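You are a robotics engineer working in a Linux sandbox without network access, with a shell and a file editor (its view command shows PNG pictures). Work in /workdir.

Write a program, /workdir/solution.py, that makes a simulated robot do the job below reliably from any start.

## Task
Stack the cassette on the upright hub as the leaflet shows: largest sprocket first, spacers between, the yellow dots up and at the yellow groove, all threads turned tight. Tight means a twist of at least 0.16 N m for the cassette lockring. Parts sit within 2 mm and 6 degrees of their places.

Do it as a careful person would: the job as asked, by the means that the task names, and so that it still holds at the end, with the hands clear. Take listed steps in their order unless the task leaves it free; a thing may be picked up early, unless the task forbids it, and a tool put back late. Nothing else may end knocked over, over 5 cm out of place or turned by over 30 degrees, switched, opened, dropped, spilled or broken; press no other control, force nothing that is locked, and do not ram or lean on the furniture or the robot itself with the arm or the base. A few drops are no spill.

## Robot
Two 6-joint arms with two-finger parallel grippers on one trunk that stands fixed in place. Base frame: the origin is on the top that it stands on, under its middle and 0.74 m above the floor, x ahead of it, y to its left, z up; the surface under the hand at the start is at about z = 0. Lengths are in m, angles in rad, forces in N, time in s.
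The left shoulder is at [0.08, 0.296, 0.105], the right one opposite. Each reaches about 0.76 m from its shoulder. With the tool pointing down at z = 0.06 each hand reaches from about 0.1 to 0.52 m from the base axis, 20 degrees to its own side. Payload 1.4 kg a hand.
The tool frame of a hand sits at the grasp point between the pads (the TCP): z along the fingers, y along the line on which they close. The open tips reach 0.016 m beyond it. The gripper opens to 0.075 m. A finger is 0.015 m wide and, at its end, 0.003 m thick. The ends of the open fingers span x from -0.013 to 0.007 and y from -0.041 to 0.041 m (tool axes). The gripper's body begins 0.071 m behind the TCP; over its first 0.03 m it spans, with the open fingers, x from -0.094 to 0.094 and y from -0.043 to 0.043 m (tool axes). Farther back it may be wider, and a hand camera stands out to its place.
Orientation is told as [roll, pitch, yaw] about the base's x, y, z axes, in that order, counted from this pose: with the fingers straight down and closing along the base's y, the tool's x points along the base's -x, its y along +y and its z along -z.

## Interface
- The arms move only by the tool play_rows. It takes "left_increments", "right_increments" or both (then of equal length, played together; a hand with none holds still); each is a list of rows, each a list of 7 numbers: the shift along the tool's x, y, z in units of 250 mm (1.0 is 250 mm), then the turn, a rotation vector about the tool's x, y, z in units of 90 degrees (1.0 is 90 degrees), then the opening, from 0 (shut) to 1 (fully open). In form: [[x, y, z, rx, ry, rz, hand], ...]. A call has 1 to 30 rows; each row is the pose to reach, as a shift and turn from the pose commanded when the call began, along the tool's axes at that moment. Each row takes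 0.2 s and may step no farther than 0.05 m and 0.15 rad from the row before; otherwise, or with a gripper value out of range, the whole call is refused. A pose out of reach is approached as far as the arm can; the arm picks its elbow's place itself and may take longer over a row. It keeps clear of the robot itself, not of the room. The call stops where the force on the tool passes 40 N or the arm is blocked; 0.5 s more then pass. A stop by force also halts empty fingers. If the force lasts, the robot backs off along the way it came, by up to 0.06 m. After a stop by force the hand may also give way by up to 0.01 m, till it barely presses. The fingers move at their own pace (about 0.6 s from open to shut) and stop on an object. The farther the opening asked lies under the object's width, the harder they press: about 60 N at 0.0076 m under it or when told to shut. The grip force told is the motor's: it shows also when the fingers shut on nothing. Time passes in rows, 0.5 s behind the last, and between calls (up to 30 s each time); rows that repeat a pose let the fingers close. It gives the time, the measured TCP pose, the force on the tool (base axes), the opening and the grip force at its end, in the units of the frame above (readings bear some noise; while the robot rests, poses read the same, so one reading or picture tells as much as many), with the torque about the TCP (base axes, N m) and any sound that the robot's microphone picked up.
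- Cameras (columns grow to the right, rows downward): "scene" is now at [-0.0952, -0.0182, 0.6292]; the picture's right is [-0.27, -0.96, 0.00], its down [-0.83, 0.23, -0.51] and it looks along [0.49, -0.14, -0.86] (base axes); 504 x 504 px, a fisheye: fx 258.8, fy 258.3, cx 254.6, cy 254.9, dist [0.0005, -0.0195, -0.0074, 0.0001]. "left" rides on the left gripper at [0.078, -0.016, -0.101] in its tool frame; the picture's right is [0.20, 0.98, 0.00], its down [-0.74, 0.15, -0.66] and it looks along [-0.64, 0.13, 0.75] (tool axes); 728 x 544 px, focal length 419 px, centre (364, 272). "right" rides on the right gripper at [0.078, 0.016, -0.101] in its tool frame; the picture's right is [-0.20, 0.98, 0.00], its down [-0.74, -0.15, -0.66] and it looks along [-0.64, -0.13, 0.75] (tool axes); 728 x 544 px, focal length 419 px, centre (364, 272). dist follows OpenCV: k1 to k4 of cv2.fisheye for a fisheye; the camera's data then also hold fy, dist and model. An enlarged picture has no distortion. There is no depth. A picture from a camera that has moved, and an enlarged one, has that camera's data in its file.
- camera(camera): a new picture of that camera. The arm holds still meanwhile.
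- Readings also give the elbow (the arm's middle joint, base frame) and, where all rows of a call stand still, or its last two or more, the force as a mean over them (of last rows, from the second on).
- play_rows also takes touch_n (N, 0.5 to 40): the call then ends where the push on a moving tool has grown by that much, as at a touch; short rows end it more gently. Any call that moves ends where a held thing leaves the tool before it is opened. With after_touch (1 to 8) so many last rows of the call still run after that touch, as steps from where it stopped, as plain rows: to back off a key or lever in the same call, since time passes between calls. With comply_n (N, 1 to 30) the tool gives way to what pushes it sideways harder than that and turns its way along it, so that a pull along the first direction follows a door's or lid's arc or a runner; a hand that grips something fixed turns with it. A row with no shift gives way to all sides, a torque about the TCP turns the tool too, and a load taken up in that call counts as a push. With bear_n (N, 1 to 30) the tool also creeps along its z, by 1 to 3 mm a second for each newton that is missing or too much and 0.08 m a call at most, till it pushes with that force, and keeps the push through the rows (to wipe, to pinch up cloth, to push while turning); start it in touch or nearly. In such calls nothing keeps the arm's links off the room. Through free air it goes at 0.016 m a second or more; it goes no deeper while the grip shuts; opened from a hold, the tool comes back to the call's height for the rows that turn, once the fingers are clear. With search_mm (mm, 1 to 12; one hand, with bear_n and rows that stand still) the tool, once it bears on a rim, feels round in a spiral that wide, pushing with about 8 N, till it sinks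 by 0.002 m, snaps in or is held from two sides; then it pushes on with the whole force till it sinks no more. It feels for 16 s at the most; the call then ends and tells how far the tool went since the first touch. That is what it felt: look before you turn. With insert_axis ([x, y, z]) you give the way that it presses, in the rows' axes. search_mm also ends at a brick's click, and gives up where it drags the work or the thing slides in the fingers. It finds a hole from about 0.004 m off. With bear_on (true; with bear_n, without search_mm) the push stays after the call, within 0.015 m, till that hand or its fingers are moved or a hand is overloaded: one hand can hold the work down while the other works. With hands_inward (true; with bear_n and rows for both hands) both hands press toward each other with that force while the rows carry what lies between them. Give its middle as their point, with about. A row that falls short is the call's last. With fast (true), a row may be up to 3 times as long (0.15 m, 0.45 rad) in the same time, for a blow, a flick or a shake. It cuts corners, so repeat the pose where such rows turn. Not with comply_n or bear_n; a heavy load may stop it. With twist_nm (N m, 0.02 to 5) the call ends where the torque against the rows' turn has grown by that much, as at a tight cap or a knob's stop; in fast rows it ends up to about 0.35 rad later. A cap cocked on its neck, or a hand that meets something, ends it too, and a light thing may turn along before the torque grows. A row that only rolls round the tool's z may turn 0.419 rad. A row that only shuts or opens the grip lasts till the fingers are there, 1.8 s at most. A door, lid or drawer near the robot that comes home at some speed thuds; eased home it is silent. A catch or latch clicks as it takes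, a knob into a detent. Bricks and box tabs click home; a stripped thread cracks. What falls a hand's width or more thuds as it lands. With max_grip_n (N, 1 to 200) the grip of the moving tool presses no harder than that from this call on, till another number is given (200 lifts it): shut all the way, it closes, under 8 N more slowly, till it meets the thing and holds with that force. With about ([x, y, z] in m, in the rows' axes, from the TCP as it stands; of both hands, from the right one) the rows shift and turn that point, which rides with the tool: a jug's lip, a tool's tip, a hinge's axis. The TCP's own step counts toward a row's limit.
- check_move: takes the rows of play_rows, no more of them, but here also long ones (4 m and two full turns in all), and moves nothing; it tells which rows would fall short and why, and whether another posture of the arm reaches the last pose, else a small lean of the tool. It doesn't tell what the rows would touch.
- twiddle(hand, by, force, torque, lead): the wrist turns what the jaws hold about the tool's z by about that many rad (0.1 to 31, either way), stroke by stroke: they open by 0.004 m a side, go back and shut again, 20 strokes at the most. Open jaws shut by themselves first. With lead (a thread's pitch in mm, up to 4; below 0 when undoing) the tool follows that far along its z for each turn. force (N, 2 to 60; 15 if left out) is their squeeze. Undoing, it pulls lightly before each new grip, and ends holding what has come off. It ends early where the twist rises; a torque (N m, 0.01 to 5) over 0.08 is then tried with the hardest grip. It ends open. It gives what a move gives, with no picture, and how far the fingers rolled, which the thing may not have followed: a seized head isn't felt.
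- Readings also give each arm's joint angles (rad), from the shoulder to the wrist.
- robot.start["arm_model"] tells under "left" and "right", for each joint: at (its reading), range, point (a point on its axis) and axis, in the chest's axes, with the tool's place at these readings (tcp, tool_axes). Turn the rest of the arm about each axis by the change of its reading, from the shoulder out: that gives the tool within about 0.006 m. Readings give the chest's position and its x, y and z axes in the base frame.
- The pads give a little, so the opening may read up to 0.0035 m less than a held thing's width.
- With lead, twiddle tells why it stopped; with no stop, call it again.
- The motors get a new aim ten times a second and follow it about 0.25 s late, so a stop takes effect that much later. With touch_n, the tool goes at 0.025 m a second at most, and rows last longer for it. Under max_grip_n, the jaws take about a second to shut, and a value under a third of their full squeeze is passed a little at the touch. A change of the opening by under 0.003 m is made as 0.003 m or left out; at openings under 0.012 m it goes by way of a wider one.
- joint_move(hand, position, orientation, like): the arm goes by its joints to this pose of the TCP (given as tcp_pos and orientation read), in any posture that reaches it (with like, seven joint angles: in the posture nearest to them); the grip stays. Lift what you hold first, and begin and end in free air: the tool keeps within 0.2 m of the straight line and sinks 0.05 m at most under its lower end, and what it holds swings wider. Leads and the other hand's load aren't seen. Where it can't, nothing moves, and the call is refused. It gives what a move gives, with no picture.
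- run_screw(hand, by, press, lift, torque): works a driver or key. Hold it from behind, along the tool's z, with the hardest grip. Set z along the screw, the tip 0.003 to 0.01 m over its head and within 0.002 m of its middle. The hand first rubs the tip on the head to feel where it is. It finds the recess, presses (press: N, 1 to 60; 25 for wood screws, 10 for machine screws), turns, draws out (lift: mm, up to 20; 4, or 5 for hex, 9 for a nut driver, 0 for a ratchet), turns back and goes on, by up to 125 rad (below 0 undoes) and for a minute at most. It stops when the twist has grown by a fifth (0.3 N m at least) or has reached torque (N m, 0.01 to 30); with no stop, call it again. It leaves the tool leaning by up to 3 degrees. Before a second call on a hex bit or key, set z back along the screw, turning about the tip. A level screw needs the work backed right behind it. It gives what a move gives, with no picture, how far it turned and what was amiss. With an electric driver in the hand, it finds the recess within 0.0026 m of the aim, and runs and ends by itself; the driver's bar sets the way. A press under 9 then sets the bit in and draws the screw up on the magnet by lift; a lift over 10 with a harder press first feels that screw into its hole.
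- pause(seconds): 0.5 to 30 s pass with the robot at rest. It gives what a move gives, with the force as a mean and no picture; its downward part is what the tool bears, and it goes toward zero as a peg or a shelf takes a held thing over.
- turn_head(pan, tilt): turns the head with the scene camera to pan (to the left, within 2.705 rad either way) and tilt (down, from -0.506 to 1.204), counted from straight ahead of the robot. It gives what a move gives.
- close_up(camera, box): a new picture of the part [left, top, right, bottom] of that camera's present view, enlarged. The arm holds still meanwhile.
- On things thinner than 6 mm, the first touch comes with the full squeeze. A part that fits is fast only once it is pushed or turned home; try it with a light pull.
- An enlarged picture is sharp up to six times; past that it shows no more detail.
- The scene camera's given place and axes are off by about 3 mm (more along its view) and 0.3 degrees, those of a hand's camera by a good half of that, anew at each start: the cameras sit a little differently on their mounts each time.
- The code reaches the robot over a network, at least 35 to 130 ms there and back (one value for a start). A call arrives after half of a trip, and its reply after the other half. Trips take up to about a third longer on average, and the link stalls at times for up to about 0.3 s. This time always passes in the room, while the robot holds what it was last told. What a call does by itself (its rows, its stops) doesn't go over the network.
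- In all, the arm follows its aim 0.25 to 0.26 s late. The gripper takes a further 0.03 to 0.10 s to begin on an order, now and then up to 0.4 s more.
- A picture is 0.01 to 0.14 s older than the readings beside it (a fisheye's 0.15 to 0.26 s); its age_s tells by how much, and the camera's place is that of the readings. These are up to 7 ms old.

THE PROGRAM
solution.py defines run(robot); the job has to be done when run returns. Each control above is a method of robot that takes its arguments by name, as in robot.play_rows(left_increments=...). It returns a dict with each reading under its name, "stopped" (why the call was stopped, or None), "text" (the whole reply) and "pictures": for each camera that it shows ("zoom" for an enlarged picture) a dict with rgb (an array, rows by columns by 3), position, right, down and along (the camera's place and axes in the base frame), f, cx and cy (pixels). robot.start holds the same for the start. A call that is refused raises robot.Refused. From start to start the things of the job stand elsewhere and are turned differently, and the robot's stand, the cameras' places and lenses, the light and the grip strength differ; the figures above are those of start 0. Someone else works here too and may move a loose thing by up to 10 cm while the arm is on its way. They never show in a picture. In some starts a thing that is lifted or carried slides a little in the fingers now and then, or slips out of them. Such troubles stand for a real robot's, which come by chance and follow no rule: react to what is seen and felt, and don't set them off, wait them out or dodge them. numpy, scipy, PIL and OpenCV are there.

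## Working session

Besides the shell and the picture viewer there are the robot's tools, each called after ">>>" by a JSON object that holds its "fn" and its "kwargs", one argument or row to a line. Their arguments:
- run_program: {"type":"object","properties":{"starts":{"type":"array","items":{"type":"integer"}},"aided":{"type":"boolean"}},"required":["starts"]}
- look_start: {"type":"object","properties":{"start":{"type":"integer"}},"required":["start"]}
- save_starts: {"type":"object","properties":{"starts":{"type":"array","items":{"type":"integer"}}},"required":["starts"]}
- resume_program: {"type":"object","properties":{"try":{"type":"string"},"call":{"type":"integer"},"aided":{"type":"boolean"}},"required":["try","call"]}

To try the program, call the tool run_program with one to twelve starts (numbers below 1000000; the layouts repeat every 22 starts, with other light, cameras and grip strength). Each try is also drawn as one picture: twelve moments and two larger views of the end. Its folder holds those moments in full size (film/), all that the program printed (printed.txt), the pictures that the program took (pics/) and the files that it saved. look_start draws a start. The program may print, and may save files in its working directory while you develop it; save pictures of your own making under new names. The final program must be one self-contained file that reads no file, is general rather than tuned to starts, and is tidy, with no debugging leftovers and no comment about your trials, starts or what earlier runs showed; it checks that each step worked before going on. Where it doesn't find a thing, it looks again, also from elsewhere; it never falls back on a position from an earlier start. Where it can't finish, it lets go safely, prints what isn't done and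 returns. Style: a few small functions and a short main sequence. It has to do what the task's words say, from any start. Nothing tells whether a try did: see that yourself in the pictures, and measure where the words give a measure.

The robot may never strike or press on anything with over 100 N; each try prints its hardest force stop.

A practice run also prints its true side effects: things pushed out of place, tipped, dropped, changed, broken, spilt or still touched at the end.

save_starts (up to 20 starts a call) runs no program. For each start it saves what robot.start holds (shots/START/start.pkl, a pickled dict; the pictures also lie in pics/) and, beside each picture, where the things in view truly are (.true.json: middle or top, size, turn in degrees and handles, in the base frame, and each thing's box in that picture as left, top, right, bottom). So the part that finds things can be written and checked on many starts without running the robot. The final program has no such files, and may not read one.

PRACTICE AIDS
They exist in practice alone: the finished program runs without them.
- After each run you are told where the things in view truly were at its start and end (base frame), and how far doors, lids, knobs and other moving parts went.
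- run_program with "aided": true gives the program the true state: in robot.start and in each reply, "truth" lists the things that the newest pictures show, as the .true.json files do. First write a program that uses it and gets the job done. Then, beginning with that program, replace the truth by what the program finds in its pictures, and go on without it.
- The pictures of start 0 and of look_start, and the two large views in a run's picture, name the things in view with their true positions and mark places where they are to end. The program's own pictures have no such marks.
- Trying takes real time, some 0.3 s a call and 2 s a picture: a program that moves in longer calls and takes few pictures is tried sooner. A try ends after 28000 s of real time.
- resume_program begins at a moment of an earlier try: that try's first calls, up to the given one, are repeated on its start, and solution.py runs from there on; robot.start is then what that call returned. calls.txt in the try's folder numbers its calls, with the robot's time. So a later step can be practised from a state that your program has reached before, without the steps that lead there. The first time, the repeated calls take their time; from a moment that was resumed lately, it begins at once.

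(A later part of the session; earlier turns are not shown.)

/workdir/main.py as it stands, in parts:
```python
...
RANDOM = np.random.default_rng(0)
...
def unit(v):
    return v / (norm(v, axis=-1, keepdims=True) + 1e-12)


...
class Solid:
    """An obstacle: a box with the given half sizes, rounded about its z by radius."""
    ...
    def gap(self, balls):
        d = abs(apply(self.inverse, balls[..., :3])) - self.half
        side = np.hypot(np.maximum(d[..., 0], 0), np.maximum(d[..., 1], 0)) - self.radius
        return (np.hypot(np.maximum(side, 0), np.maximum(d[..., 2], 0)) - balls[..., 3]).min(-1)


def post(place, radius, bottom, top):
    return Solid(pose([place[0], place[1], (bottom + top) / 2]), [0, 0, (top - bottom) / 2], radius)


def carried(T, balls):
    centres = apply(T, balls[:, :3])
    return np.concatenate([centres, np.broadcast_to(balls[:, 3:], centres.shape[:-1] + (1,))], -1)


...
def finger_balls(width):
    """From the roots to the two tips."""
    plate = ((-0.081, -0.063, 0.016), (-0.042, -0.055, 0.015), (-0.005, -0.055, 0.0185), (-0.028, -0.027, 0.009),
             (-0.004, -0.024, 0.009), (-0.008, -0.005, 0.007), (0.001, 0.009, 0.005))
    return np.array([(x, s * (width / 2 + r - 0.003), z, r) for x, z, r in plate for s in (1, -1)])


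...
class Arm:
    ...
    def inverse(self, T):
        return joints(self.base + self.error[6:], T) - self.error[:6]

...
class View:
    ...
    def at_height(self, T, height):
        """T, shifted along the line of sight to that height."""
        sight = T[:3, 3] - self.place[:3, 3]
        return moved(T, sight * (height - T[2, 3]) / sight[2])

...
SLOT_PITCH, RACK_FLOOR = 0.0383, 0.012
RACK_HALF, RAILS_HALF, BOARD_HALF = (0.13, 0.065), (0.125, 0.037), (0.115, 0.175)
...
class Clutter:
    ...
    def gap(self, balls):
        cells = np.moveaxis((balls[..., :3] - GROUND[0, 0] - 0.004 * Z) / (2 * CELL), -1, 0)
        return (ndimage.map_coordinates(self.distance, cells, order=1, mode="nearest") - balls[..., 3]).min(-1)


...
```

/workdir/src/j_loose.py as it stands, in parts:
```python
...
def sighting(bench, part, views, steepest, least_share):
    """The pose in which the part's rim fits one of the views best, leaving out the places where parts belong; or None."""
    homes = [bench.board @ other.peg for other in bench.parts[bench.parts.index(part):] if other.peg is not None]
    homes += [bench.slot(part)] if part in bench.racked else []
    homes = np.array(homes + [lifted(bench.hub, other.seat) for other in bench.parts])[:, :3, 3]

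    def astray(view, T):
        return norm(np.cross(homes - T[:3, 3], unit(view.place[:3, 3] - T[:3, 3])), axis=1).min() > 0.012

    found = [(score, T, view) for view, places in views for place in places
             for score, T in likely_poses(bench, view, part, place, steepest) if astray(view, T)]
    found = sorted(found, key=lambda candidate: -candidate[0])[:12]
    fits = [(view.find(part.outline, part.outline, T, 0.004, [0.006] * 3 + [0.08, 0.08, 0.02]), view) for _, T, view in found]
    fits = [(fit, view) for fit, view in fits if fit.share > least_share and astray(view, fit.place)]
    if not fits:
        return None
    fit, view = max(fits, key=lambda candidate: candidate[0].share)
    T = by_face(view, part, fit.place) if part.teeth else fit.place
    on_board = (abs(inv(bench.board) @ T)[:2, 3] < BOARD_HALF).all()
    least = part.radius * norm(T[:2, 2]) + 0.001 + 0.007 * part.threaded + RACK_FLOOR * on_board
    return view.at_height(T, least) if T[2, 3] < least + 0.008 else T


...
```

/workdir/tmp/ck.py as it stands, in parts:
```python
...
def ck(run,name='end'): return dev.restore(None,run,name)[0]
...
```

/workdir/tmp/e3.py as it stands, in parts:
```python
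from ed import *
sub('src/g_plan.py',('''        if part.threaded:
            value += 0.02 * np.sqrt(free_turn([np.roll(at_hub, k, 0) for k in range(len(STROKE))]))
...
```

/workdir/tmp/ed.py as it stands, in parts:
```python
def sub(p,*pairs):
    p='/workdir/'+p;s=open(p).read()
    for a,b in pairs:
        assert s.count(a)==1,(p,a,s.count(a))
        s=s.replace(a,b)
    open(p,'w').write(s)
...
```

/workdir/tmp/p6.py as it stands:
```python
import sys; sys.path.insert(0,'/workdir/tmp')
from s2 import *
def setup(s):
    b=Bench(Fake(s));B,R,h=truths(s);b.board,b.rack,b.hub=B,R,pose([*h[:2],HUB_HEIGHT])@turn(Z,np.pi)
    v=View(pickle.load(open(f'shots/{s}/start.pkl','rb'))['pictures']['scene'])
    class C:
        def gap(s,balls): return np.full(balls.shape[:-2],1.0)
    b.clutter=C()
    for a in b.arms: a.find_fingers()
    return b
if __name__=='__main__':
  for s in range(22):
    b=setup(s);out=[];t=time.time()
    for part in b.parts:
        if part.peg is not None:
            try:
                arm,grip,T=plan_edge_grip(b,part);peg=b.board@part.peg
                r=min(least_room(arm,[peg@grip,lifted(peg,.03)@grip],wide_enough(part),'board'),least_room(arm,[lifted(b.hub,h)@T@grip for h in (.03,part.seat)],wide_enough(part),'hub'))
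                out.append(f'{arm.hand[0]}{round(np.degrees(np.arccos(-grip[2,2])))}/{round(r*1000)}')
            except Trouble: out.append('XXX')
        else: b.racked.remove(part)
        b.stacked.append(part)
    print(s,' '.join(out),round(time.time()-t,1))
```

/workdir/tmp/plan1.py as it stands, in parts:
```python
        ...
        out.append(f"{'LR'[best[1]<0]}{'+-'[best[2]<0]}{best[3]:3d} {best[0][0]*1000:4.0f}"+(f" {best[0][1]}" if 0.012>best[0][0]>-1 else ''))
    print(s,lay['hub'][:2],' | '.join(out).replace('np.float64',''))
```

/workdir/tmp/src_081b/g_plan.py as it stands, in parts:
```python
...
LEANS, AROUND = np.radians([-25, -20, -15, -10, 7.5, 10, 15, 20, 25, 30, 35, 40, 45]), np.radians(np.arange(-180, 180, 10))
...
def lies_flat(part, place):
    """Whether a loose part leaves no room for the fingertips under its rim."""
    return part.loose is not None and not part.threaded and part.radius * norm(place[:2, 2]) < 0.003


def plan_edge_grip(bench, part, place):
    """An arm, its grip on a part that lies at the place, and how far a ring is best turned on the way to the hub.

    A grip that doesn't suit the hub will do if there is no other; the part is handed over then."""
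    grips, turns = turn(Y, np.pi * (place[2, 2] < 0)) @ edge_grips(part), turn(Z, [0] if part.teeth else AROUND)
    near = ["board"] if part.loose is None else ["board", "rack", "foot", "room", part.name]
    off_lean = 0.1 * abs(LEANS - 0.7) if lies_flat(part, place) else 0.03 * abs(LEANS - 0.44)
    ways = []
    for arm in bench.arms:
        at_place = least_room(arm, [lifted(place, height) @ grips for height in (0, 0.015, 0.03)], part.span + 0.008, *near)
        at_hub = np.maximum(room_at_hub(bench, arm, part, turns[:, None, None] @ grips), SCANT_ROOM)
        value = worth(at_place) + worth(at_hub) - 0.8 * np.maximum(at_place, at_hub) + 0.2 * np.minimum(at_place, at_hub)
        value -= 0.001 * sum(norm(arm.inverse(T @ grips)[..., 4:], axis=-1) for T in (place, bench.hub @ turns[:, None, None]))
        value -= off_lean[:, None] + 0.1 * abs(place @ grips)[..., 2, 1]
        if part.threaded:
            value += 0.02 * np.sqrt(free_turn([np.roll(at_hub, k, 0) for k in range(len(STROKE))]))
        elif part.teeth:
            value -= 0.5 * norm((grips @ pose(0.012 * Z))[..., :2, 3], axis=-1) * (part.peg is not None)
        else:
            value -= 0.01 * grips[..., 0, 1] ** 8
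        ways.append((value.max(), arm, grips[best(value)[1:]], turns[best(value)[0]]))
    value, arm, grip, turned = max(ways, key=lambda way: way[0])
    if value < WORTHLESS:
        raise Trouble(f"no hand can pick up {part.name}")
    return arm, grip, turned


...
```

```bash
cd /workdir; cp -r src tmp/src_082; cat > tmp/e1.py <<'E'
import sys;sys.path.insert(0,'tmp')
from ed import *
sub('src/g_plan.py',
('''def plan_edge_grip(bench, part, place):
''','''def crowding(bench, tools, width):
    """By how much the fingers come too near the board and its pegs."""
    solids = [post((bench.board @ part.peg)[:3, 3], 0.022, 0, 0.028) for part in bench.parts if part.peg is not None]
    solids.append(Solid(bench.board, [*BOARD_HALF, RACK_FLOOR]))
    fingers = carried(tools, finger_balls(width))
    return np.minimum(sum(np.maximum(0.002 - solid.gap(fingers), 0) for solid in solids), 0.015)


def plan_edge_grip(bench, part, place):
'''),
('''    A grip that doesn't suit the hub will do if there is no other; the part is handed over then."""''',
 '''    A grip that doesn't suit the hub will do if there is no other; the part is handed over then.
    A loose part that has been missed is tried from other sides."""'''),
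('''    off_lean = 0.1 * abs(LEANS - 0.7) if lies_flat(part, place) else 0.03 * abs(LEANS - 0.44)
''','''    off_lean = 0.1 * abs(LEANS - 0.7) if lies_flat(part, place) else 0.03 * abs(LEANS - 0.44)
    cost = off_lean[:, None] + 0.1 * abs(place @ grips)[..., 2, 1]
    if part.loose is not None:
        cost += 5 * crowding(bench, place @ grips, part.span + 0.008)
        cost += RANDOM.uniform(0, 0.015 * np.clip(part.misses - 1, 0, 4), grips.shape[1])
'''),
('''        value -= 0.001 * sum(norm(arm.inverse(T @ grips)[..., 4:], axis=-1) for T in (place, bench.hub @ turns[:, None, None]))
        value -= off_lean[:, None] + 0.1 * abs(place @ grips)[..., 2, 1]
''','''        value -= cost + 0.001 * sum(norm(arm.inverse(T @ grips)[..., 4:], axis=-1) for T in (place, bench.hub @ turns[:, None, None]))
'''))
sub('src/j_loose.py',
('''    """The pose in which the part's rim fits one of the views best, leaving out the places where parts belong; or None."""''',
 '''    """The pose in which the part's rim fits one of the views best, or None.

    The places where parts belong are left out, and so is the clutter, since the leaflet shows the parts too."""'''),
('''        return norm(np.cross(homes - T[:3, 3], unit(view.place[:3, 3] - T[:3, 3])), axis=1).min() > 0.012
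''','''        off_home = norm(np.cross(homes - T[:3, 3], unit(view.place[:3, 3] - T[:3, 3])), axis=1).min()
        return off_home > 0.012 and bench.clutter.gap(np.array([[*view.at_height(T, 0.02)[:3, 3], 0]])) > 0
'''))
E
python3 tmp/e1.py && python3 build.py; cat > tmp/cl.py <<'E'
import sys;sys.path.insert(0,'/workdir/tmp')
from ck import *
for run,n,pts in (('082_start533','l73',[(.502,-.176),(.49,-.18),(.491,-.172),(.358,-.273),(.297,-.418),(.52,.41),(.43,.39)]),('082_start532','l261',[(.515,-.188),(.568,-.172),(.533,-.179),(.275,-.555)]),('082_start534','l73',[(.571,-.119),(.271,-.528)]),('082_start526','l389',[(.504,-.052)])):
    b=ck(run,n);print(run,[round(float(b.clutter.gap(np.array([[*p,0.02,0]])))*1000,1) for p in pts])
E
export OMP_NUM_THREADS=1 OPENBLAS_NUM_THREADS=1; timeout 100 python3 tmp/cl.py; timeout 200 python3 tmp/pg.py 2>&1 | sed 's/np.float64//g' | cut -c1-110 | tail -60
```

```text
082_start533 [-4.0, -4.0, -4.0, 46.0, 115.1, -4.0, -4.0]
082_start532 [-4.0, -4.0, -4.0, 177.0]
082_start534 [-4.0, 108.0]
082_start526 [-4.0]
524 65 loc [ 297. -573.   33.] tilt 42 right lean 45 gaps ((9.0), (11.5)) ok
524 109 14  [ 245. -326.   14.] tilt 1 right lean 35 gaps ((14.0), (3.8)) ok
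524 166 12  [ 262. -389.   15.] tilt 4 right lean 40 gaps ((7.6), (1.6)) ok
524 228 11  [ 228. -496.   13.] tilt 180 right lean 40 gaps ((11.6), (0.2))  ('the right hand touches somethin
525 64 14  [ 299. -226.   14.] tilt 1 right lean 35 gaps ((12.3), (2.7))  ('the fingers have missed the 14 
525 99 14  [ 306. -224.   13.] tilt 0 right lean 40 gaps ((12.3), (1.8))  ('the fingers have missed the 14 
525 138 14  [ 274. -217.   13.] tilt 0 right lean 40 gaps ((5.9), (1.5))  ('the left hand touches something
525 431 12  [ 302. -229.   15.] tilt 3 left lean 40 gaps ((11.7), (4.2)) ok
525 490 11  [ 235. -440.   23.] tilt 25 right lean 20 gaps ((8.0), (7.5)) ok
526 70 14  [ 198. -148.   24.] tilt 21 right lean 25 gaps ((14.4), (9.7)) ok
526 100 14  [ 194. -143.   24.] tilt 21 right lean 25 gaps ((14.6), (9.7)) ok
526 164 12  [ 213. -228.   22.] tilt 20 right lean 20 gaps ((8.9), (10.9)) ok
526 227 11  [ 243. -321.   17.] tilt 8 right lean 25 gaps ((7.3), (2.0)) ok
526 285 loc [ 239. -396.   20.] tilt 1 right lean 30 gaps ((10.3), (9.3))  ('the right hand touches somethin
526 338 loc [ 218. -364.   21.] tilt 2 right lean 30 gaps ((11.7), (8.5))  ('the right arm was held up',) ['
527 63 loc [ 320. -432.   26.] tilt 17 right lean 20 gaps ((9.0), (14.7)) ok
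527 112 14  [ 233. -236.   21.] tilt 16 right lean 25 gaps ((6.2), (7.9)) ok
527 177 12  [ 223. -322.   24.] tilt 24 right lean 25 gaps ((8.8), (13.4)) ok
527 240 11  [ 302. -341.   24.] tilt 152 right lean 25 gaps ((11.2), (14.2)) ok
528 63 loc [ 298. -296.   20.] tilt 1 right lean 30 gaps ((12.2), (12.3)) ok
528 108 14  [321. -54.  14.] tilt 2 right lean 35 gaps ((4.0), (2.6))  ('the fingers have missed the 14 
528 144 14  [305. -34.   9.] tilt 15 right lean 45 gaps ((19.6), (5.3)) ok
528 213 12  [ 304. -127.   13.] tilt 0 left lean 40 gaps ((9.5), (4.9))  ('the left hand touches something
528 327 12  [ 298. -130.   13.] tilt 0 left lean 40 gaps ((5.7), (1.9)) ok
528 392 11  [ 321. -191.   26.] tilt 31 left lean 20 gaps ((13.4), (16.0)) ok
529 66 loc [ 239. -584.   26.] tilt 19 right lean 25 gaps ((14.9), (13.8)) ok
529 115 14  [ 291. -334.   31.] tilt 1 right lean 40 gaps ((8.8), (21.3)) ok
529 184 12  [ 255. -376.   26.] tilt 29 right lean 15 gaps ((12.9), (11.2)) ok
529 244 11  [ 210. -504.   23.] tilt 25 right lean 25 gaps ((10.6), (6.8)) ok
530 63 14  [ 287. -114.   12.] tilt 20 right lean 45 gaps ((18.1), (0.8)) ok
530 133 14  [ 293. -110.   10.] tilt 17 right lean 45 gaps ((19.1), (0.0)) ok
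530 203 12  [ 282. -143.   13.] tilt 1 left lean 40 gaps ((6.3), (3.0))  ('the left hand touches something
530 316 12  [ 278. -140.   13.] tilt 1 left lean 40 gaps ((8.4), (2.5))  ('the left hand touches something
530 395 12  [259. -98.   9.] tilt 17 right lean 45 gaps ((27.1), (3.5))  ('the left hand touches something
530 458 12  [262. -82.  11.] tilt 1 right lean 45 gaps ((20.6), (-0.2))  ('the fingers have missed the 12 
530 494 12  [252. -83.   2.] tilt 2 right lean 40 gaps ((20.1), (10.5))  ('the left hand touches something
531 62 no hand can pick up the 14 tooth sprocket
531 212 12  [ 283. -202.   23.] tilt 23 right lean 25 gaps ((16.7), (12.8)) ok
531 299 11  [ 249. -341.   23.] tilt 157 right lean 25 gaps ((6.6), (13.7)) ok
531 369 loc [ 270. -400.   21.] tilt 2 right lean 25 gaps ((6.2), (11.2))  ('the right hand touches somethin
532 65 14  [ 284. -372.   25.] tilt 23 right lean 30 gaps ((10.2), (9.9)) ok
532 126 12  [ 256. -366.   28.] tilt 34 right lean 30 gaps ((0.9), (2.5)) ok
532 187 11  [ 238. -439.   40.] tilt 23 right lean 25 gaps ((17.0), (17.8)) ok
533 229 loc [ 358. -273.   24.] tilt 12 right lean 30 gaps ((1.2), (8.2))  ('the lockring is not seen in its
533 388 loc [ 359. -274.   23.] tilt 9 right lean 40 gaps ((-0.0), (8.0))  ('the lockring is not seen in its
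533 470 14  [ 191. -182.   27.] tilt 27 right lean 25 gaps ((27.9), (15.5)) ok
533 534 12  [ 212. -276.   21.] tilt 17 right lean 25 gaps ((19.8), (7.7)) ok
534 102 loc [ 272. -519.   33.] tilt 41 right lean 25 gaps ((7.9), (19.6)) ok
534 148 14  [ 276. -196.    8.] tilt 13 right lean 40 gaps ((35.5), (3.7)) ok
534 214 12  [ 317. -311.   22.] tilt 161 right lean 25 gaps ((10.6), (9.6))  ('the right hand touches somethin
535 64 loc [ 213. -565.   26.] tilt 18 right lean 25 gaps ((17.9), (12.7)) ok
535 113 14  [ 224. -305.   22.] tilt 17 right lean 45 gaps ((1.4), (9.7)) ok
535 171 12  [ 209. -415.   24.] tilt 24 right lean 25 gaps ((10.0), (14.9)) ok
535 235 11  [ 208. -492.   24.] tilt 154 right lean 25 gaps ((9.4), (11.8)) ok
```

```bash
cd /workdir; export OMP_NUM_THREADS=1 OPENBLAS_NUM_THREADS=1; timeout 200 python3 tmp/dry.py 0 16 2>&1 | tail -5; cp tmp/sol_dev.py solution.py; cat solution.py; cp -r src tmp/src_083; cp main.py tmp/main_083.py
```

```text
16  (21,3)r r (26,2)r r r r r r ~~l r ~~l r ~~lH r r r r r r lock r 100 lean25 rows 3658 54s
import sys; sys.path.insert(0,'/workdir')
from dev import *
import resource,traceback
_stack=main.stack
def stack(bench,part):
    checkpoint(str(bench.parts.index(part)),bench);return _stack(bench,part)
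main.stack=stack
_give=main.give_up
def give(bench,e):
    note('TROUBLE',e,[x.name for x in traceback.extract_tb(e.__traceback__) if x.name not in('g','<lambda>','retry')][2:]);checkpoint('end',bench);_give(bench,e)
main.give_up=give
def run(robot):
    main.run(Rec(robot))
    note('mem',resource.getrusage(0).ru_maxrss//1024,'cpu',time.process_time())
```

>>> {"fn": "run_program", "kwargs": {
  "starts": [536,537,538,539,540,541,542,543,544,545,546,547]
}}

```text
start 536: the program ran to its end; ended at 1691 s after 891 calls; force stops 0; side effects: none; picture: runs/083_start536/film.png
truly, at the start (base frame, m): thirty six tooth sprocket middle [0.409, 0.187, 0.086], turned 119.0 degrees; sprocket spacer middle [0.397, -0.246, 0.027], turned -103.0 degrees; thirty two tooth sprocket middle [0.375, 0.168, 0.078], turned 119.0 degrees; sprocket spacer middle [0.381, -0.317, 0.027], turned -103.0 degrees; twenty eight tooth sprocket middle [0.342, 0.149, 0.07], turned 119.0 degrees; sprocket spacer middle [0.365, -0.387, 0.027], turned -103.0 degrees; twenty four tooth sprocket middle [0.309, 0.131, 0.062], turned 119.0 degrees; sprocket spacer middle [0.349, -0.457, 0.027], turned -103.0 degrees; twenty one tooth sprocket middle [0.275, 0.112, 0.056], turned 119.0 degrees; eighteen tooth sprocket middle [0.241, 0.093, 0.05], turned 119.0 degrees; sixteen tooth sprocket middle [0.208, 0.074, 0.046], turned 119.0 degrees; sprocket spacer middle [0.305, -0.336, 0.027], turned -103.0 degrees; fourteen tooth sprocket middle [0.246, -0.224, 0.025], turned -103.0 degrees; twelve tooth sprocket middle [0.226, -0.312, 0.025], turned -103.0 degrees; cassette lockring middle [0.189, -0.478, 0.025], turned -103.0 degrees; amber reflector middle [0.35,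 0.323, 0.039], turned -90.0 degrees
truly, at the end (base frame, m): thirty six tooth sprocket middle [0.31, -0.085, 0.126], turned -90.0 degrees; thirty two tooth sprocket middle [0.31, -0.085, 0.13], turned -90.0 degrees; twenty eight tooth sprocket middle [0.31, -0.085, 0.134], turned -90.0 degrees; twenty four tooth sprocket middle [0.31, -0.085, 0.138], turned -89.0 degrees; sprocket spacer middle [0.31, -0.085, 0.155], turned -42.0 degrees; twenty one tooth sprocket middle [0.31, -0.085, 0.142], turned -90.0 degrees; sprocket spacer middle [0.31, -0.085, 0.159], turned -30.0 degrees; eighteen tooth sprocket middle [0.31, -0.085, 0.145], turned -90.0 degrees; sixteen tooth sprocket middle [0.31, -0.085, 0.149], turned -90.0 degrees; fourteen tooth sprocket middle [0.31, -0.085, 0.153], turned -90.0 degrees; twelve tooth sprocket middle [0.31, -0.085, 0.157], turned -90.0 degrees; eleven tooth sprocket middle [0.31, -0.085, 0.161], turned -90.0 degrees; cassette lockring middle [0.31, -0.085, 0.163], turned 50.0 degrees
The cassette is stacked and the lockring is tight.

start 537: the program ran to its end; ended at 1774 s after 946 calls; force stops 0; side effects: none; picture: runs/083_start537/film.png
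truly, at the start (base frame, m): thirty six tooth sprocket middle [0.506, 0.307, 0.086], turned 90.0 degrees; thirty two tooth sprocket middle [0.467, 0.307, 0.078], turned 90.0 degrees; twenty eight tooth sprocket middle [0.429, 0.307, 0.07], turned 90.0 degrees; sprocket spacer middle [0.354, -0.199, 0.027], turned -91.0 degrees; twenty four tooth sprocket middle [0.391, 0.307, 0.062], turned 90.0 degrees; sprocket spacer middle [0.352, -0.271, 0.027], turned -91.0 degrees; twenty one tooth sprocket middle [0.352, 0.308, 0.056], turned 90.0 degrees; sprocket spacer middle [0.351, -0.343, 0.027], turned -91.0 degrees; eighteen tooth sprocket middle [0.314, 0.308, 0.05], turned 90.0 degrees; sixteen tooth sprocket middle [0.276, 0.308, 0.046], turned 90.0 degrees; fourteen tooth sprocket middle [0.206, -0.063, 0.025], turned -91.0 degrees; twelve tooth sprocket middle [0.203, -0.153, 0.025], turned -91.0 degrees; eleven tooth sprocket middle [0.201, -0.238, 0.026], turned -91.0 degrees; cassette lockring middle [0.199, -0.323, 0.025], turned -91.0 degrees; sprocket board middle [0.39, 0.308, 0.014], turned -90.0 degrees; spacer board middle [0.274, -0.197, 0.015], turned -91.0 degrees
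truly, at the end (base frame, m): thirty six tooth sprocket middle [0.31, 0.115, 0.126], turned -89.0 degrees; thirty two tooth sprocket middle [0.31, 0.115, 0.13], turned -90.0 degrees; twenty eight tooth sprocket middle [0.31, 0.115, 0.134], turned -90.0 degrees; twenty four tooth sprocket middle [0.31, 0.115, 0.138], turned -90.0 degrees; sprocket spacer middle [0.31, 0.115, 0.155], turned -40.0 degrees; twenty one tooth sprocket middle [0.31, 0.115, 0.142], turned -90.0 degrees; sprocket spacer middle [0.31, 0.115, 0.159], turned -20.0 degrees; eighteen tooth sprocket middle [0.31, 0.115, 0.145], turned -90.0 degrees; sixteen tooth sprocket middle [0.31, 0.115, 0.149], turned -90.0 degrees; fourteen tooth sprocket middle [0.31, 0.115, 0.153], turned -90.0 degrees; twelve tooth sprocket middle [0.31, 0.115, 0.157], turned -90.0 degrees; eleven tooth sprocket middle [0.31, 0.115, 0.161], turned -91.0 degrees; cassette lockring middle [0.31, 0.115, 0.163], turned 9.0 degrees
The cassette is stacked and the lockring is tight.

start 538: the program ran to its end; ended at 1635 s after 892 calls; force stops 0; side effects: none; picture: runs/083_start538/film.png
truly, at the start (base frame, m): thirty six tooth sprocket middle [0.313, 0.044, 0.086], turned 102.0 degrees; sprocket spacer middle [0.329, -0.344, 0.027], turned -91.0 degrees; thirty two tooth sprocket middle [0.275, 0.036, 0.078], turned 102.0 degrees; sprocket spacer middle [0.328, -0.416, 0.027], turned -91.0 degrees; twenty eight tooth sprocket middle [0.238, 0.029, 0.07], turned 102.0 degrees; sprocket spacer middle [0.327, -0.488, 0.027], turned -91.0 degrees; twenty four tooth sprocket middle [0.201, 0.021, 0.062], turned 102.0 degrees; sprocket spacer middle [0.326, -0.56, 0.027], turned -91.0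 degrees; twenty one tooth sprocket middle [0.162, 0.013, 0.056], turned 102.0 degrees; sprocket spacer middle [0.325, -0.632, 0.027], turned -91.0 degrees; eighteen tooth sprocket middle [0.125, 0.005, 0.05], turned 102.0 degrees; sprocket spacer middle [0.259, -0.38, 0.027], turned -91.0 degrees; sixteen tooth sprocket middle [0.088, -0.003, 0.046], turned 102.0 degrees; sprocket spacer middle [0.258, -0.452, 0.027], turned -91.0 degrees; fourteen tooth sprocket middle [0.177, -0.354, 0.025], turned -91.0 degrees; sprocket spacer middle [0.257, -0.524, 0.027], turned -91.0 degrees
truly, at the end (base frame, m): thirty six tooth sprocket middle [0.31, -0.185, 0.126], turned -90.0 degrees; thirty two tooth sprocket middle [0.31, -0.185, 0.13], turned -90.0 degrees; twenty eight tooth sprocket middle [0.31, -0.185, 0.134], turned -90.0 degrees; twenty four tooth sprocket middle [0.31, -0.185, 0.138], turned -90.0 degrees; sprocket spacer middle [0.31, -0.185, 0.155], turned -38.0 degrees; twenty one tooth sprocket middle [0.31, -0.185, 0.142], turned -90.0 degrees; sprocket spacer middle [0.31, -0.185, 0.159], turned -40.0 degrees; eighteen tooth sprocket middle [0.31, -0.185, 0.145], turned -90.0 degrees; sixteen tooth sprocket middle [0.31, -0.185, 0.149], turned -90.0 degrees; fourteen tooth sprocket middle [0.31, -0.185, 0.153], turned -90.0 degrees; twelve tooth sprocket middle [0.31, -0.185, 0.157], turned -90.0 degrees; eleven tooth sprocket middle [0.31, -0.185, 0.161], turned -90.0 degrees; cassette lockring middle [0.31, -0.185, 0.163], turned 51.0 degrees
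The cassette is stacked and the lockring is tight.

start 539: the program ran to its end; ended at 1603 s after 779 calls; force stops 0; side effects: none; picture: runs/083_start539/film.png
truly, at the start (base frame, m): thirty six tooth sprocket middle [0.378, 0.181, 0.086], turned 95.0 degrees; sprocket spacer middle [0.393, -0.164, 0.027], turned -91.0 degrees; thirty two tooth sprocket middle [0.34, 0.178, 0.078], turned 95.0 degrees; sprocket spacer middle [0.392, -0.236, 0.027], turned -91.0 degrees; twenty eight tooth sprocket middle [0.301, 0.175, 0.07], turned 95.0 degrees; sprocket spacer middle [0.391, -0.308, 0.027], turned -91.0 degrees; twenty four tooth sprocket middle [0.263, 0.172, 0.062], turned 95.0 degrees; sprocket spacer middle [0.39, -0.38, 0.027], turned -91.0 degrees; twenty one tooth sprocket middle [0.224, 0.168, 0.056], turned 95.0 degrees; sprocket spacer middle [0.389, -0.452, 0.027], turned -91.0 degrees; eighteen tooth sprocket middle [0.187, 0.165, 0.05], turned 95.0 degrees; sixteen tooth sprocket middle [0.149, 0.162, 0.046], turned 95.0 degrees; fourteen tooth sprocket middle [0.241, -0.174, 0.025], turned -91.0 degrees; sprocket spacer middle [0.32, -0.343, 0.027], turned -91.0 degrees; twelve tooth sprocket middle [0.24, -0.264, 0.025], turned -91.0 degrees; sprocket spacer middle [0.319, -0.415, 0.027], turned -91.0 degrees
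truly, at the end (base frame, m): thirty six tooth sprocket middle [0.26, -0.035, 0.126], turned -90.0 degrees; sprocket spacer middle [0.26, -0.035, 0.143], turned -38.0 degrees; thirty two tooth sprocket middle [0.26, -0.035, 0.13], turned -90.0 degrees; sprocket spacer middle [0.26, -0.035, 0.147], turned -38.0 degrees; twenty eight tooth sprocket middle [0.26, -0.035, 0.134], turned -90.0 degrees; sprocket spacer middle [0.26, -0.035, 0.151], turned -39.0 degrees; twenty four tooth sprocket middle [0.26, -0.035, 0.138], turned -90.0 degrees; sprocket spacer middle [0.26, -0.035, 0.155], turned -49.0 degrees; twenty one tooth sprocket middle [0.26, -0.035, 0.142], turned -90.0 degrees; sprocket spacer middle [0.26, -0.035, 0.159], turned -19.0 degrees; eighteen tooth sprocket middle [0.26, -0.035, 0.145], turned -90.0 degrees; sprocket spacer middle [0.26, -0.035, 0.128], turned -59.0 degrees; sixteen tooth sprocket middle [0.26, -0.035, 0.149], turned -90.0 degrees; sprocket spacer middle [0.26, -0.035, 0.132], turned -49.0 degrees; fourteen tooth sprocket middle [0.26, -0.035, 0.153], turned -90.0 degrees; sprocket spacer middle [0.26, -0.035, 0.136], turned -28.0 degrees
Stopped: the 11 tooth sprocket does not go on the hub. Not done: the 11 tooth sprocket and all that comes after it.

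start 540: the program ran to its end; ended at 2102 s after 1275 calls; force stops 0; side effects: none; picture: runs/083_start540/film.png
truly, at the start (base frame, m): thirty six tooth sprocket middle [0.316, 0.075, 0.086], turned 64.0 degrees; sprocket spacer middle [0.416, -0.262, 0.027], turned -109.0 degrees; thirty two tooth sprocket middle [0.282, 0.092, 0.078], turned 64.0 degrees; sprocket spacer middle [0.392, -0.33, 0.027], turned -109.0 degrees; twenty eight tooth sprocket middle [0.247, 0.109, 0.07], turned 64.0 degrees; sprocket spacer middle [0.368, -0.398, 0.027], turned -109.0 degrees; twenty four tooth sprocket middle [0.213, 0.125, 0.062], turned 64.0 degrees; sprocket spacer middle [0.344, -0.466, 0.027], turned -109.0 degrees; twenty one tooth sprocket middle [0.178, 0.142, 0.056], turned 64.0 degrees; eighteen tooth sprocket middle [0.144, 0.159, 0.05], turned 64.0 degrees; sprocket spacer middle [0.338, -0.273, 0.027], turned -109.0 degrees; sixteen tooth sprocket middle [0.11, 0.176, 0.046], turned 64.0 degrees; sprocket spacer middle [0.314, -0.341, 0.027], turned -109.0 degrees; fourteen tooth sprocket middle [0.269, -0.223, 0.025], turned -109.0 degrees; sprocket spacer middle [0.29, -0.409, 0.027], turned -109.0 degrees; twelve tooth sprocket middle [0.239, -0.308, 0.025], turned -109.0 degrees
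truly, at the end (base frame, m): thirty six tooth sprocket middle [0.31, -0.085, 0.126], turned -89.0 degrees; thirty two tooth sprocket middle [0.31, -0.085, 0.13], turned -89.0 degrees; twenty eight tooth sprocket middle [0.31, -0.085, 0.134], turned -90.0 degrees; twenty four tooth sprocket middle [0.31, -0.085, 0.138], turned -90.0 degrees; sprocket spacer middle [0.31, -0.085, 0.155], turned -39.0 degrees; twenty one tooth sprocket middle [0.31, -0.085, 0.142], turned -90.0 degrees; sprocket spacer middle [0.31, -0.085, 0.159], turned -20.0 degrees; eighteen tooth sprocket middle [0.31, -0.085, 0.145], turned -90.0 degrees; sixteen tooth sprocket middle [0.31, -0.085, 0.149], turned -90.0 degrees; fourteen tooth sprocket middle [0.31, -0.085, 0.153], turned -90.0 degrees; twelve tooth sprocket middle [0.31, -0.085, 0.157], turned -90.0 degrees; eleven tooth sprocket middle [0.31, -0.085, 0.161], turned -90.0 degrees; cassette lockring middle [0.31, -0.085, 0.163], turned -154.0 degrees; sprocket board middle [0.212, 0.126, 0.014], turned -116.0 degrees; spacer board middle [0.293, -0.371, 0.015], turned -109.0 degrees; cassette leaflet middle [0.61, -0.264, 0.133], turned -91.0 degrees
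Stopped: the lockring does not get tight. Not done: the lockring and all that comes after it.

start 541: the program ran to its end; ended at 1638 s after 854 calls; force stops 0; side effects: none; picture: runs/083_start541/film.png
truly, at the start (base frame, m): thirty six tooth sprocket middle [0.468, 0.111, 0.086], turned 71.0 degrees; thirty two tooth sprocket middle [0.432, 0.123, 0.078], turned 71.0 degrees; sprocket spacer middle [0.342, -0.309, 0.027], turned -79.0 degrees; twenty eight tooth sprocket middle [0.396, 0.136, 0.07], turned 71.0 degrees; sprocket spacer middle [0.355, -0.38, 0.027], turned -79.0 degrees; twenty four tooth sprocket middle [0.36, 0.149, 0.062], turned 71.0 degrees; sprocket spacer middle [0.369, -0.45, 0.027], turned -79.0 degrees; twenty one tooth sprocket middle [0.323, 0.162, 0.056], turned 71.0 degrees; sprocket spacer middle [0.383, -0.521, 0.027], turned -79.0 degrees; eighteen tooth sprocket middle [0.287, 0.174, 0.05], turned 71.0 degrees; sprocket spacer middle [0.266, -0.287, 0.027], turned -79.0 degrees; sixteen tooth sprocket middle [0.251, 0.187, 0.046], turned 71.0 degrees; sprocket spacer middle [0.28, -0.358, 0.027], turned -79.0 degrees; fourteen tooth sprocket middle [0.181, -0.279, 0.025], turned -79.0 degrees; sprocket spacer middle [0.294, -0.428, 0.027], turned -79.0 degrees; twelve tooth sprocket middle [0.198, -0.368, 0.025], turned -79.0 degrees
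truly, at the end (base frame, m): thirty six tooth sprocket middle [0.31, -0.085, 0.126], turned -90.0 degrees; thirty two tooth sprocket middle [0.31, -0.085, 0.13], turned -90.0 degrees; twenty eight tooth sprocket middle [0.31, -0.085, 0.134], turned -90.0 degrees; twenty four tooth sprocket middle [0.31, -0.085, 0.138], turned -90.0 degrees; sprocket spacer middle [0.31, -0.085, 0.155], turned -19.0 degrees; twenty one tooth sprocket middle [0.31, -0.085, 0.142], turned -90.0 degrees; sprocket spacer middle [0.31, -0.085, 0.159], turned -19.0 degrees; eighteen tooth sprocket middle [0.31, -0.085, 0.145], turned -90.0 degrees; sixteen tooth sprocket middle [0.31, -0.085, 0.149], turned -90.0 degrees; fourteen tooth sprocket middle [0.31, -0.085, 0.153], turned -90.0 degrees; twelve tooth sprocket middle [0.31, -0.085, 0.157], turned -90.0 degrees; eleven tooth sprocket middle [0.31, -0.085, 0.161], turned -89.0 degrees; cassette lockring middle [0.31, -0.085, 0.163], turned 73.0 degrees
The cassette is stacked and the lockring is tight.

start 542: the program ran to its end; ended at 1609 s after 865 calls; force stops 0; side effects: none; picture: runs/083_start542/film.png
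truly, at the start (base frame, m): thirty six tooth sprocket middle [0.377, 0.1, 0.086], turned 88.0 degrees; sprocket spacer middle [0.429, -0.277, 0.027], turned -106.0 degrees; thirty two tooth sprocket middle [0.339, 0.102, 0.078], turned 88.0 degrees; sprocket spacer middle [0.41, -0.347, 0.027], turned -106.0 degrees; twenty eight tooth sprocket middle [0.301, 0.103, 0.07], turned 88.0 degrees; sprocket spacer middle [0.39, -0.416, 0.027], turned -106.0 degrees; twenty four tooth sprocket middle [0.262, 0.104, 0.062], turned 88.0 degrees; sprocket spacer middle [0.37, -0.485, 0.027], turned -106.0 degrees; twenty one tooth sprocket middle [0.223, 0.105, 0.056], turned 88.0 degrees; eighteen tooth sprocket middle [0.185, 0.106, 0.05], turned 88.0 degrees; sprocket spacer middle [0.352, -0.293, 0.027], turned -106.0 degrees; sixteen tooth sprocket middle [0.147, 0.108, 0.046], turned 88.0 degrees; sprocket spacer middle [0.332, -0.362, 0.027], turned -106.0 degrees; fourteen tooth sprocket middle [0.28, -0.248, 0.025], turned -106.0 degrees; sprocket spacer middle [0.313, -0.432, 0.027], turned -106.0 degrees; twelve tooth sprocket middle [0.255, -0.334, 0.025], turned -106.0 degrees
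truly, at the end (base frame, m): thirty six tooth sprocket middle [0.31, -0.085, 0.126], turned -90.0 degrees; thirty two tooth sprocket middle [0.31, -0.085, 0.13], turned -90.0 degrees; twenty eight tooth sprocket middle [0.31, -0.085, 0.134], turned -90.0 degrees; twenty four tooth sprocket middle [0.31, -0.085, 0.138], turned -90.0 degrees; sprocket spacer middle [0.31, -0.085, 0.155], turned -30.0 degrees; twenty one tooth sprocket middle [0.31, -0.085, 0.142], turned -90.0 degrees; sprocket spacer middle [0.31, -0.085, 0.159], turned -51.0 degrees; eighteen tooth sprocket middle [0.31, -0.085, 0.145], turned -90.0 degrees; sixteen tooth sprocket middle [0.31, -0.085, 0.149], turned -90.0 degrees; fourteen tooth sprocket middle [0.31, -0.085, 0.153], turned -90.0 degrees; twelve tooth sprocket middle [0.31, -0.085, 0.157], turned -90.0 degrees; eleven tooth sprocket middle [0.31, -0.085, 0.161], turned -90.0 degrees; cassette lockring middle [0.31, -0.085, 0.163], turned 41.0 degrees
The cassette is stacked and the lockring is tight.

start 543: the program ran to its end; ended at 1714 s after 867 calls; force stops 0; side effects: none; picture: runs/083_start543/film.png
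truly, at the start (base frame, m): thirty six tooth sprocket middle [0.35, 0.157, 0.086], turned 108.0 degrees; sprocket spacer middle [0.379, -0.174, 0.027], turned -92.0 degrees; thirty two tooth sprocket middle [0.314, 0.145, 0.078], turned 108.0 degrees; sprocket spacer middle [0.376, -0.246, 0.027], turned -92.0 degrees; twenty eight tooth sprocket middle [0.277, 0.133, 0.07], turned 109.0 degrees; sprocket spacer middle [0.373, -0.318, 0.027], turned -92.0 degrees; twenty four tooth sprocket middle [0.241, 0.121, 0.062], turned 108.0 degrees; sprocket spacer middle [0.371, -0.39, 0.027], turned -92.0 degrees; twenty one tooth sprocket middle [0.204, 0.109, 0.056], turned 108.0 degrees; sprocket spacer middle [0.368, -0.462, 0.027], turned -92.0 degrees; eighteen tooth sprocket middle [0.168, 0.097, 0.05], turned 108.0 degrees; sprocket spacer middle [0.308, -0.207, 0.027], turned -92.0 degrees; sixteen tooth sprocket middle [0.132, 0.085, 0.046], turned 108.0 degrees; sprocket spacer middle [0.305, -0.279, 0.027], turned -92.0 degrees; fourteen tooth sprocket middle [0.227, -0.18, 0.025], turned -92.0 degrees; sprocket spacer middle [0.302, -0.351, 0.027], turned -92.0 degrees
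truly, at the end (base frame, m): thirty six tooth sprocket middle [0.26, -0.035, 0.126], turned -90.0 degrees; thirty two tooth sprocket middle [0.26, -0.035, 0.13], turned -90.0 degrees; twenty eight tooth sprocket middle [0.26, -0.035, 0.134], turned -90.0 degrees; twenty four tooth sprocket middle [0.26, -0.035, 0.138], turned -90.0 degrees; sprocket spacer middle [0.26, -0.035, 0.155], turned 0.0 degrees; twenty one tooth sprocket middle [0.26, -0.035, 0.142], turned -90.0 degrees; sprocket spacer middle [0.26, -0.035, 0.159], turned -9.0 degrees; eighteen tooth sprocket middle [0.26, -0.035, 0.145], turned -90.0 degrees; sixteen tooth sprocket middle [0.26, -0.035, 0.149], turned -90.0 degrees; fourteen tooth sprocket middle [0.26, -0.035, 0.153], turned -90.0 degrees; twelve tooth sprocket middle [0.26, -0.035, 0.157], turned -90.0 degrees; eleven tooth sprocket middle [0.26, -0.035, 0.161], turned -90.0 degrees; cassette lockring middle [0.26, -0.035, 0.163], turned 84.0 degrees
The cassette is stacked and the lockring is tight.

start 544: the program ran to its end; ended at 1629 s after 878 calls; force stops 0; side effects: none; picture: runs/083_start544/film.png
truly, at the start (base frame, m): thirty six tooth sprocket middle [0.382, -0.173, 0.086], turned 102.0 degrees; thirty two tooth sprocket middle [0.345, -0.181, 0.078], turned 102.0 degrees; twenty eight tooth sprocket middle [0.307, -0.189, 0.07], turned 102.0 degrees; twenty four tooth sprocket middle [0.27, -0.197, 0.062], turned 102.0 degrees; twenty one tooth sprocket middle [0.232, -0.206, 0.056], turned 102.0 degrees; eighteen tooth sprocket middle [0.195, -0.214, 0.05], turned 102.0 degrees; sixteen tooth sprocket middle [0.158, -0.222, 0.046], turned 102.0 degrees; fourteen tooth sprocket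 middle [0.129, -0.539, 0.025], turned -115.0 degrees; twelve tooth sprocket middle [0.091, -0.621, 0.025], turned -115.0 degrees; eleven tooth sprocket middle [0.055, -0.698, 0.026], turned -115.0 degrees; cassette lockring middle [0.02, -0.775, 0.025], turned -115.0 degrees; pedal leaflet middle [0.549, 0.275, 0.133], turned -90.0 degrees; sprocket board middle [0.269, -0.197, 0.014], turned -78.0 degrees; red pedal body middle [0.375, 0.525, 0.06], turned -90.0 degrees; amber reflector middle [0.3, 0.077, 0.039], turned -90.0 degrees; left pedal board middle [0.28, 0.525, 0.021], turned -90.0 degrees
truly, at the end (base frame, m): thirty six tooth sprocket middle [0.26, -0.435, 0.126], turned -89.0 degrees; thirty two tooth sprocket middle [0.26, -0.435, 0.13], turned -89.0 degrees; twenty eight tooth sprocket middle [0.26, -0.435, 0.134], turned -90.0 degrees; twenty four tooth sprocket middle [0.26, -0.435, 0.138], turned -90.0 degrees; sprocket spacer middle [0.26, -0.435, 0.155], turned -100.0 degrees; twenty one tooth sprocket middle [0.26, -0.435, 0.142], turned -90.0 degrees; sprocket spacer middle [0.26, -0.435, 0.159], turned -101.0 degrees; eighteen tooth sprocket middle [0.26, -0.435, 0.145], turned -90.0 degrees; sixteen tooth sprocket middle [0.26, -0.435, 0.149], turned -90.0 degrees; fourteen tooth sprocket middle [0.26, -0.435, 0.153], turned -90.0 degrees; twelve tooth sprocket middle [0.26, -0.435, 0.157], turned -90.0 degrees; eleven tooth sprocket middle [0.26, -0.435, 0.161], turned -91.0 degrees; cassette lockring middle [0.26, -0.435, 0.163], turned 1.0 degrees; spacer board middle [0.139, -0.689, 0.015], turned -115.0 degrees
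The cassette is stacked and the lockring is tight.

start 545: the program ran to its end; ended at 1811 s after 935 calls; force stops 0; side effects: none; picture: runs/083_start545/film.png
truly, at the start (base frame, m): thirty six tooth sprocket middle [0.451, 0.294, 0.086], turned 121.0 degrees; thirty two tooth sprocket middle [0.417, 0.273, 0.078], turned 121.0 degrees; sprocket spacer middle [0.438, -0.156, 0.027], turned -88.0 degrees; twenty eight tooth sprocket middle [0.386, 0.254, 0.07], turned 121.0 degrees; sprocket spacer middle [0.441, -0.228, 0.027], turned -88.0 degrees; twenty four tooth sprocket middle [0.353, 0.234, 0.062], turned 121.0 degrees; sprocket spacer middle [0.443, -0.3, 0.027], turned -88.0 degrees; twenty one tooth sprocket middle [0.32, 0.213, 0.057], turned 121.0 degrees; sprocket spacer middle [0.446, -0.372, 0.027], turned -88.0 degrees; eighteen tooth sprocket middle [0.288, 0.194, 0.051], turned 121.0 degrees; sixteen tooth sprocket middle [0.255, 0.174, 0.047], turned 121.0 degrees; sprocket spacer middle [0.37, -0.195, 0.027], turned -88.0 degrees; fourteen tooth sprocket middle [0.284, -0.101, 0.025], turned -88.0 degrees; sprocket spacer middle [0.372, -0.267, 0.027], turned -88.0 degrees; twelve tooth sprocket middle [0.287, -0.191, 0.025], turned -88.0 degrees; sprocket spacer middle [0.374, -0.339, 0.027], turned -88.0 degrees
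truly, at the end (base frame, m): thirty six tooth sprocket middle [0.31, 0.015, 0.126], turned -89.0 degrees; thirty two tooth sprocket middle [0.31, 0.015, 0.13], turned -89.0 degrees; twenty eight tooth sprocket middle [0.31, 0.015, 0.134], turned -89.0 degrees; twenty four tooth sprocket middle [0.31, 0.015, 0.138], turned -90.0 degrees; sprocket spacer middle [0.31, 0.015, 0.155], turned -70.0 degrees; twenty one tooth sprocket middle [0.31, 0.015, 0.142], turned -89.0 degrees; sprocket spacer middle [0.31, 0.015, 0.158], turned -31.0 degrees; eighteen tooth sprocket middle [0.31, 0.015, 0.145], turned -91.0 degrees; sixteen tooth sprocket middle [0.31, 0.015, 0.149], turned -90.0 degrees; fourteen tooth sprocket middle [0.31, 0.015, 0.153], turned -90.0 degrees; twelve tooth sprocket middle [0.31, 0.015, 0.157], turned -90.0 degrees; eleven tooth sprocket middle [0.31, 0.015, 0.161], turned -90.0 degrees; cassette lockring middle [0.31, 0.015, 0.163], turned 30.0 degrees
The cassette is stacked and the lockring is tight.

start 546: the program ran to its end; ended at 1800 s after 953 calls; force stops 0; side effects: none; picture: runs/083_start546/film.png
truly, at the start (base frame, m): thirty six tooth sprocket middle [0.452, -0.024, 0.086], turned 93.0 degrees; sprocket spacer middle [0.319, -0.333, 0.027], turned -85.0 degrees; thirty two tooth sprocket middle [0.414, -0.026, 0.078], turned 93.0 degrees; sprocket spacer middle [0.325, -0.405, 0.027], turned -85.0 degrees; twenty eight tooth sprocket middle [0.376, -0.028, 0.07], turned 93.0 degrees; sprocket spacer middle [0.331, -0.476, 0.027], turned -85.0 degrees; twenty four tooth sprocket middle [0.338, -0.03, 0.062], turned 93.0 degrees; sprocket spacer middle [0.337, -0.548, 0.027], turned -85.0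 degrees; twenty one tooth sprocket middle [0.299, -0.032, 0.056], turned 93.0 degrees; sprocket spacer middle [0.344, -0.62, 0.027], turned -85.0 degrees; eighteen tooth sprocket middle [0.261, -0.034, 0.05], turned 93.0 degrees; sprocket spacer middle [0.252, -0.375, 0.027], turned -85.0 degrees; sixteen tooth sprocket middle [0.223, -0.036, 0.046], turned 93.0 degrees; sprocket spacer middle [0.258, -0.447, 0.027], turned -85.0 degrees; fourteen tooth sprocket middle [0.169, -0.358, 0.025], turned -85.0 degrees; sprocket spacer middle [0.265, -0.518, 0.027], turned -85.0 degrees
truly, at the end (base frame, m): thirty six tooth sprocket middle [0.31, -0.185, 0.126], turned -90.0 degrees; thirty two tooth sprocket middle [0.31, -0.185, 0.13], turned -90.0 degrees; twenty eight tooth sprocket middle [0.31, -0.185, 0.134], turned -90.0 degrees; twenty four tooth sprocket middle [0.31, -0.185, 0.138], turned -90.0 degrees; sprocket spacer middle [0.31, -0.185, 0.155], turned -91.0 degrees; twenty one tooth sprocket middle [0.31, -0.185, 0.142], turned -90.0 degrees; sprocket spacer middle [0.31, -0.185, 0.159], turned -41.0 degrees; eighteen tooth sprocket middle [0.31, -0.185, 0.145], turned -90.0 degrees; sixteen tooth sprocket middle [0.31, -0.185, 0.149], turned -90.0 degrees; fourteen tooth sprocket middle [0.31, -0.185, 0.153], turned -90.0 degrees; twelve tooth sprocket middle [0.31, -0.185, 0.157], turned -90.0 degrees; eleven tooth sprocket middle [0.31, -0.185, 0.161], turned -90.0 degrees; cassette lockring middle [0.31, -0.185, 0.163], turned 49.0 degrees
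The cassette is stacked and the lockring is tight.

start 547: the program ran to its end; ended at 1618 s after 823 calls; force stops 0; side effects: none; picture: runs/083_start547/film.png
truly, at the start (base frame, m): thirty six tooth sprocket middle [0.41, 0.102, 0.086], turned 86.0 degrees; sprocket spacer middle [0.394, -0.237, 0.027], turned -89.0 degrees; thirty two tooth sprocket middle [0.372, 0.105, 0.078], turned 86.0 degrees; sprocket spacer middle [0.395, -0.309, 0.027], turned -89.0 degrees; twenty eight tooth sprocket middle [0.334, 0.108, 0.07], turned 86.0 degrees; sprocket spacer middle [0.397, -0.381, 0.027], turned -89.0 degrees; twenty four tooth sprocket middle [0.296, 0.11, 0.062], turned 86.0 degrees; sprocket spacer middle [0.398, -0.453, 0.027], turned -89.0 degrees; twenty one tooth sprocket middle [0.257, 0.113, 0.056], turned 86.0 degrees; sprocket spacer middle [0.399, -0.525, 0.027], turned -89.0 degrees; eighteen tooth sprocket middle [0.219, 0.116, 0.05], turned 86.0 degrees; sprocket spacer middle [0.325, -0.274, 0.027], turned -89.0 degrees; sixteen tooth sprocket middle [0.181, 0.118, 0.046], turned 86.0 degrees; sprocket spacer middle [0.326, -0.346, 0.027], turned -89.0 degrees; fourteen tooth sprocket middle [0.242, -0.252, 0.025], turned -89.0 degrees; sprocket spacer middle [0.327, -0.418, 0.027], turned -89.0 degrees
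truly, at the end (base frame, m): thirty six tooth sprocket middle [0.31, -0.085, 0.126], turned -89.0 degrees; thirty two tooth sprocket middle [0.31, -0.085, 0.13], turned -89.0 degrees; twenty eight tooth sprocket middle [0.31, -0.085, 0.134], turned -89.0 degrees; twenty four tooth sprocket middle [0.31, -0.085, 0.138], turned -90.0 degrees; sprocket spacer middle [0.31, -0.085, 0.155], turned -25.0 degrees; twenty one tooth sprocket middle [0.31, -0.085, 0.142], turned -90.0 degrees; sprocket spacer middle [0.31, -0.085, 0.159], turned -19.0 degrees; eighteen tooth sprocket middle [0.31, -0.085, 0.145], turned -90.0 degrees; sixteen tooth sprocket middle [0.31, -0.085, 0.149], turned -90.0 degrees; fourteen tooth sprocket middle [0.31, -0.085, 0.153], turned -90.0 degrees; twelve tooth sprocket middle [0.31, -0.085, 0.157], turned -90.0 degrees; eleven tooth sprocket middle [0.31, -0.085, 0.161], turned -90.0 degrees; cassette lockring middle [0.31, -0.085, 0.163], turned 61.0 degrees
The cassette is stacked and the lockring is tight.
```

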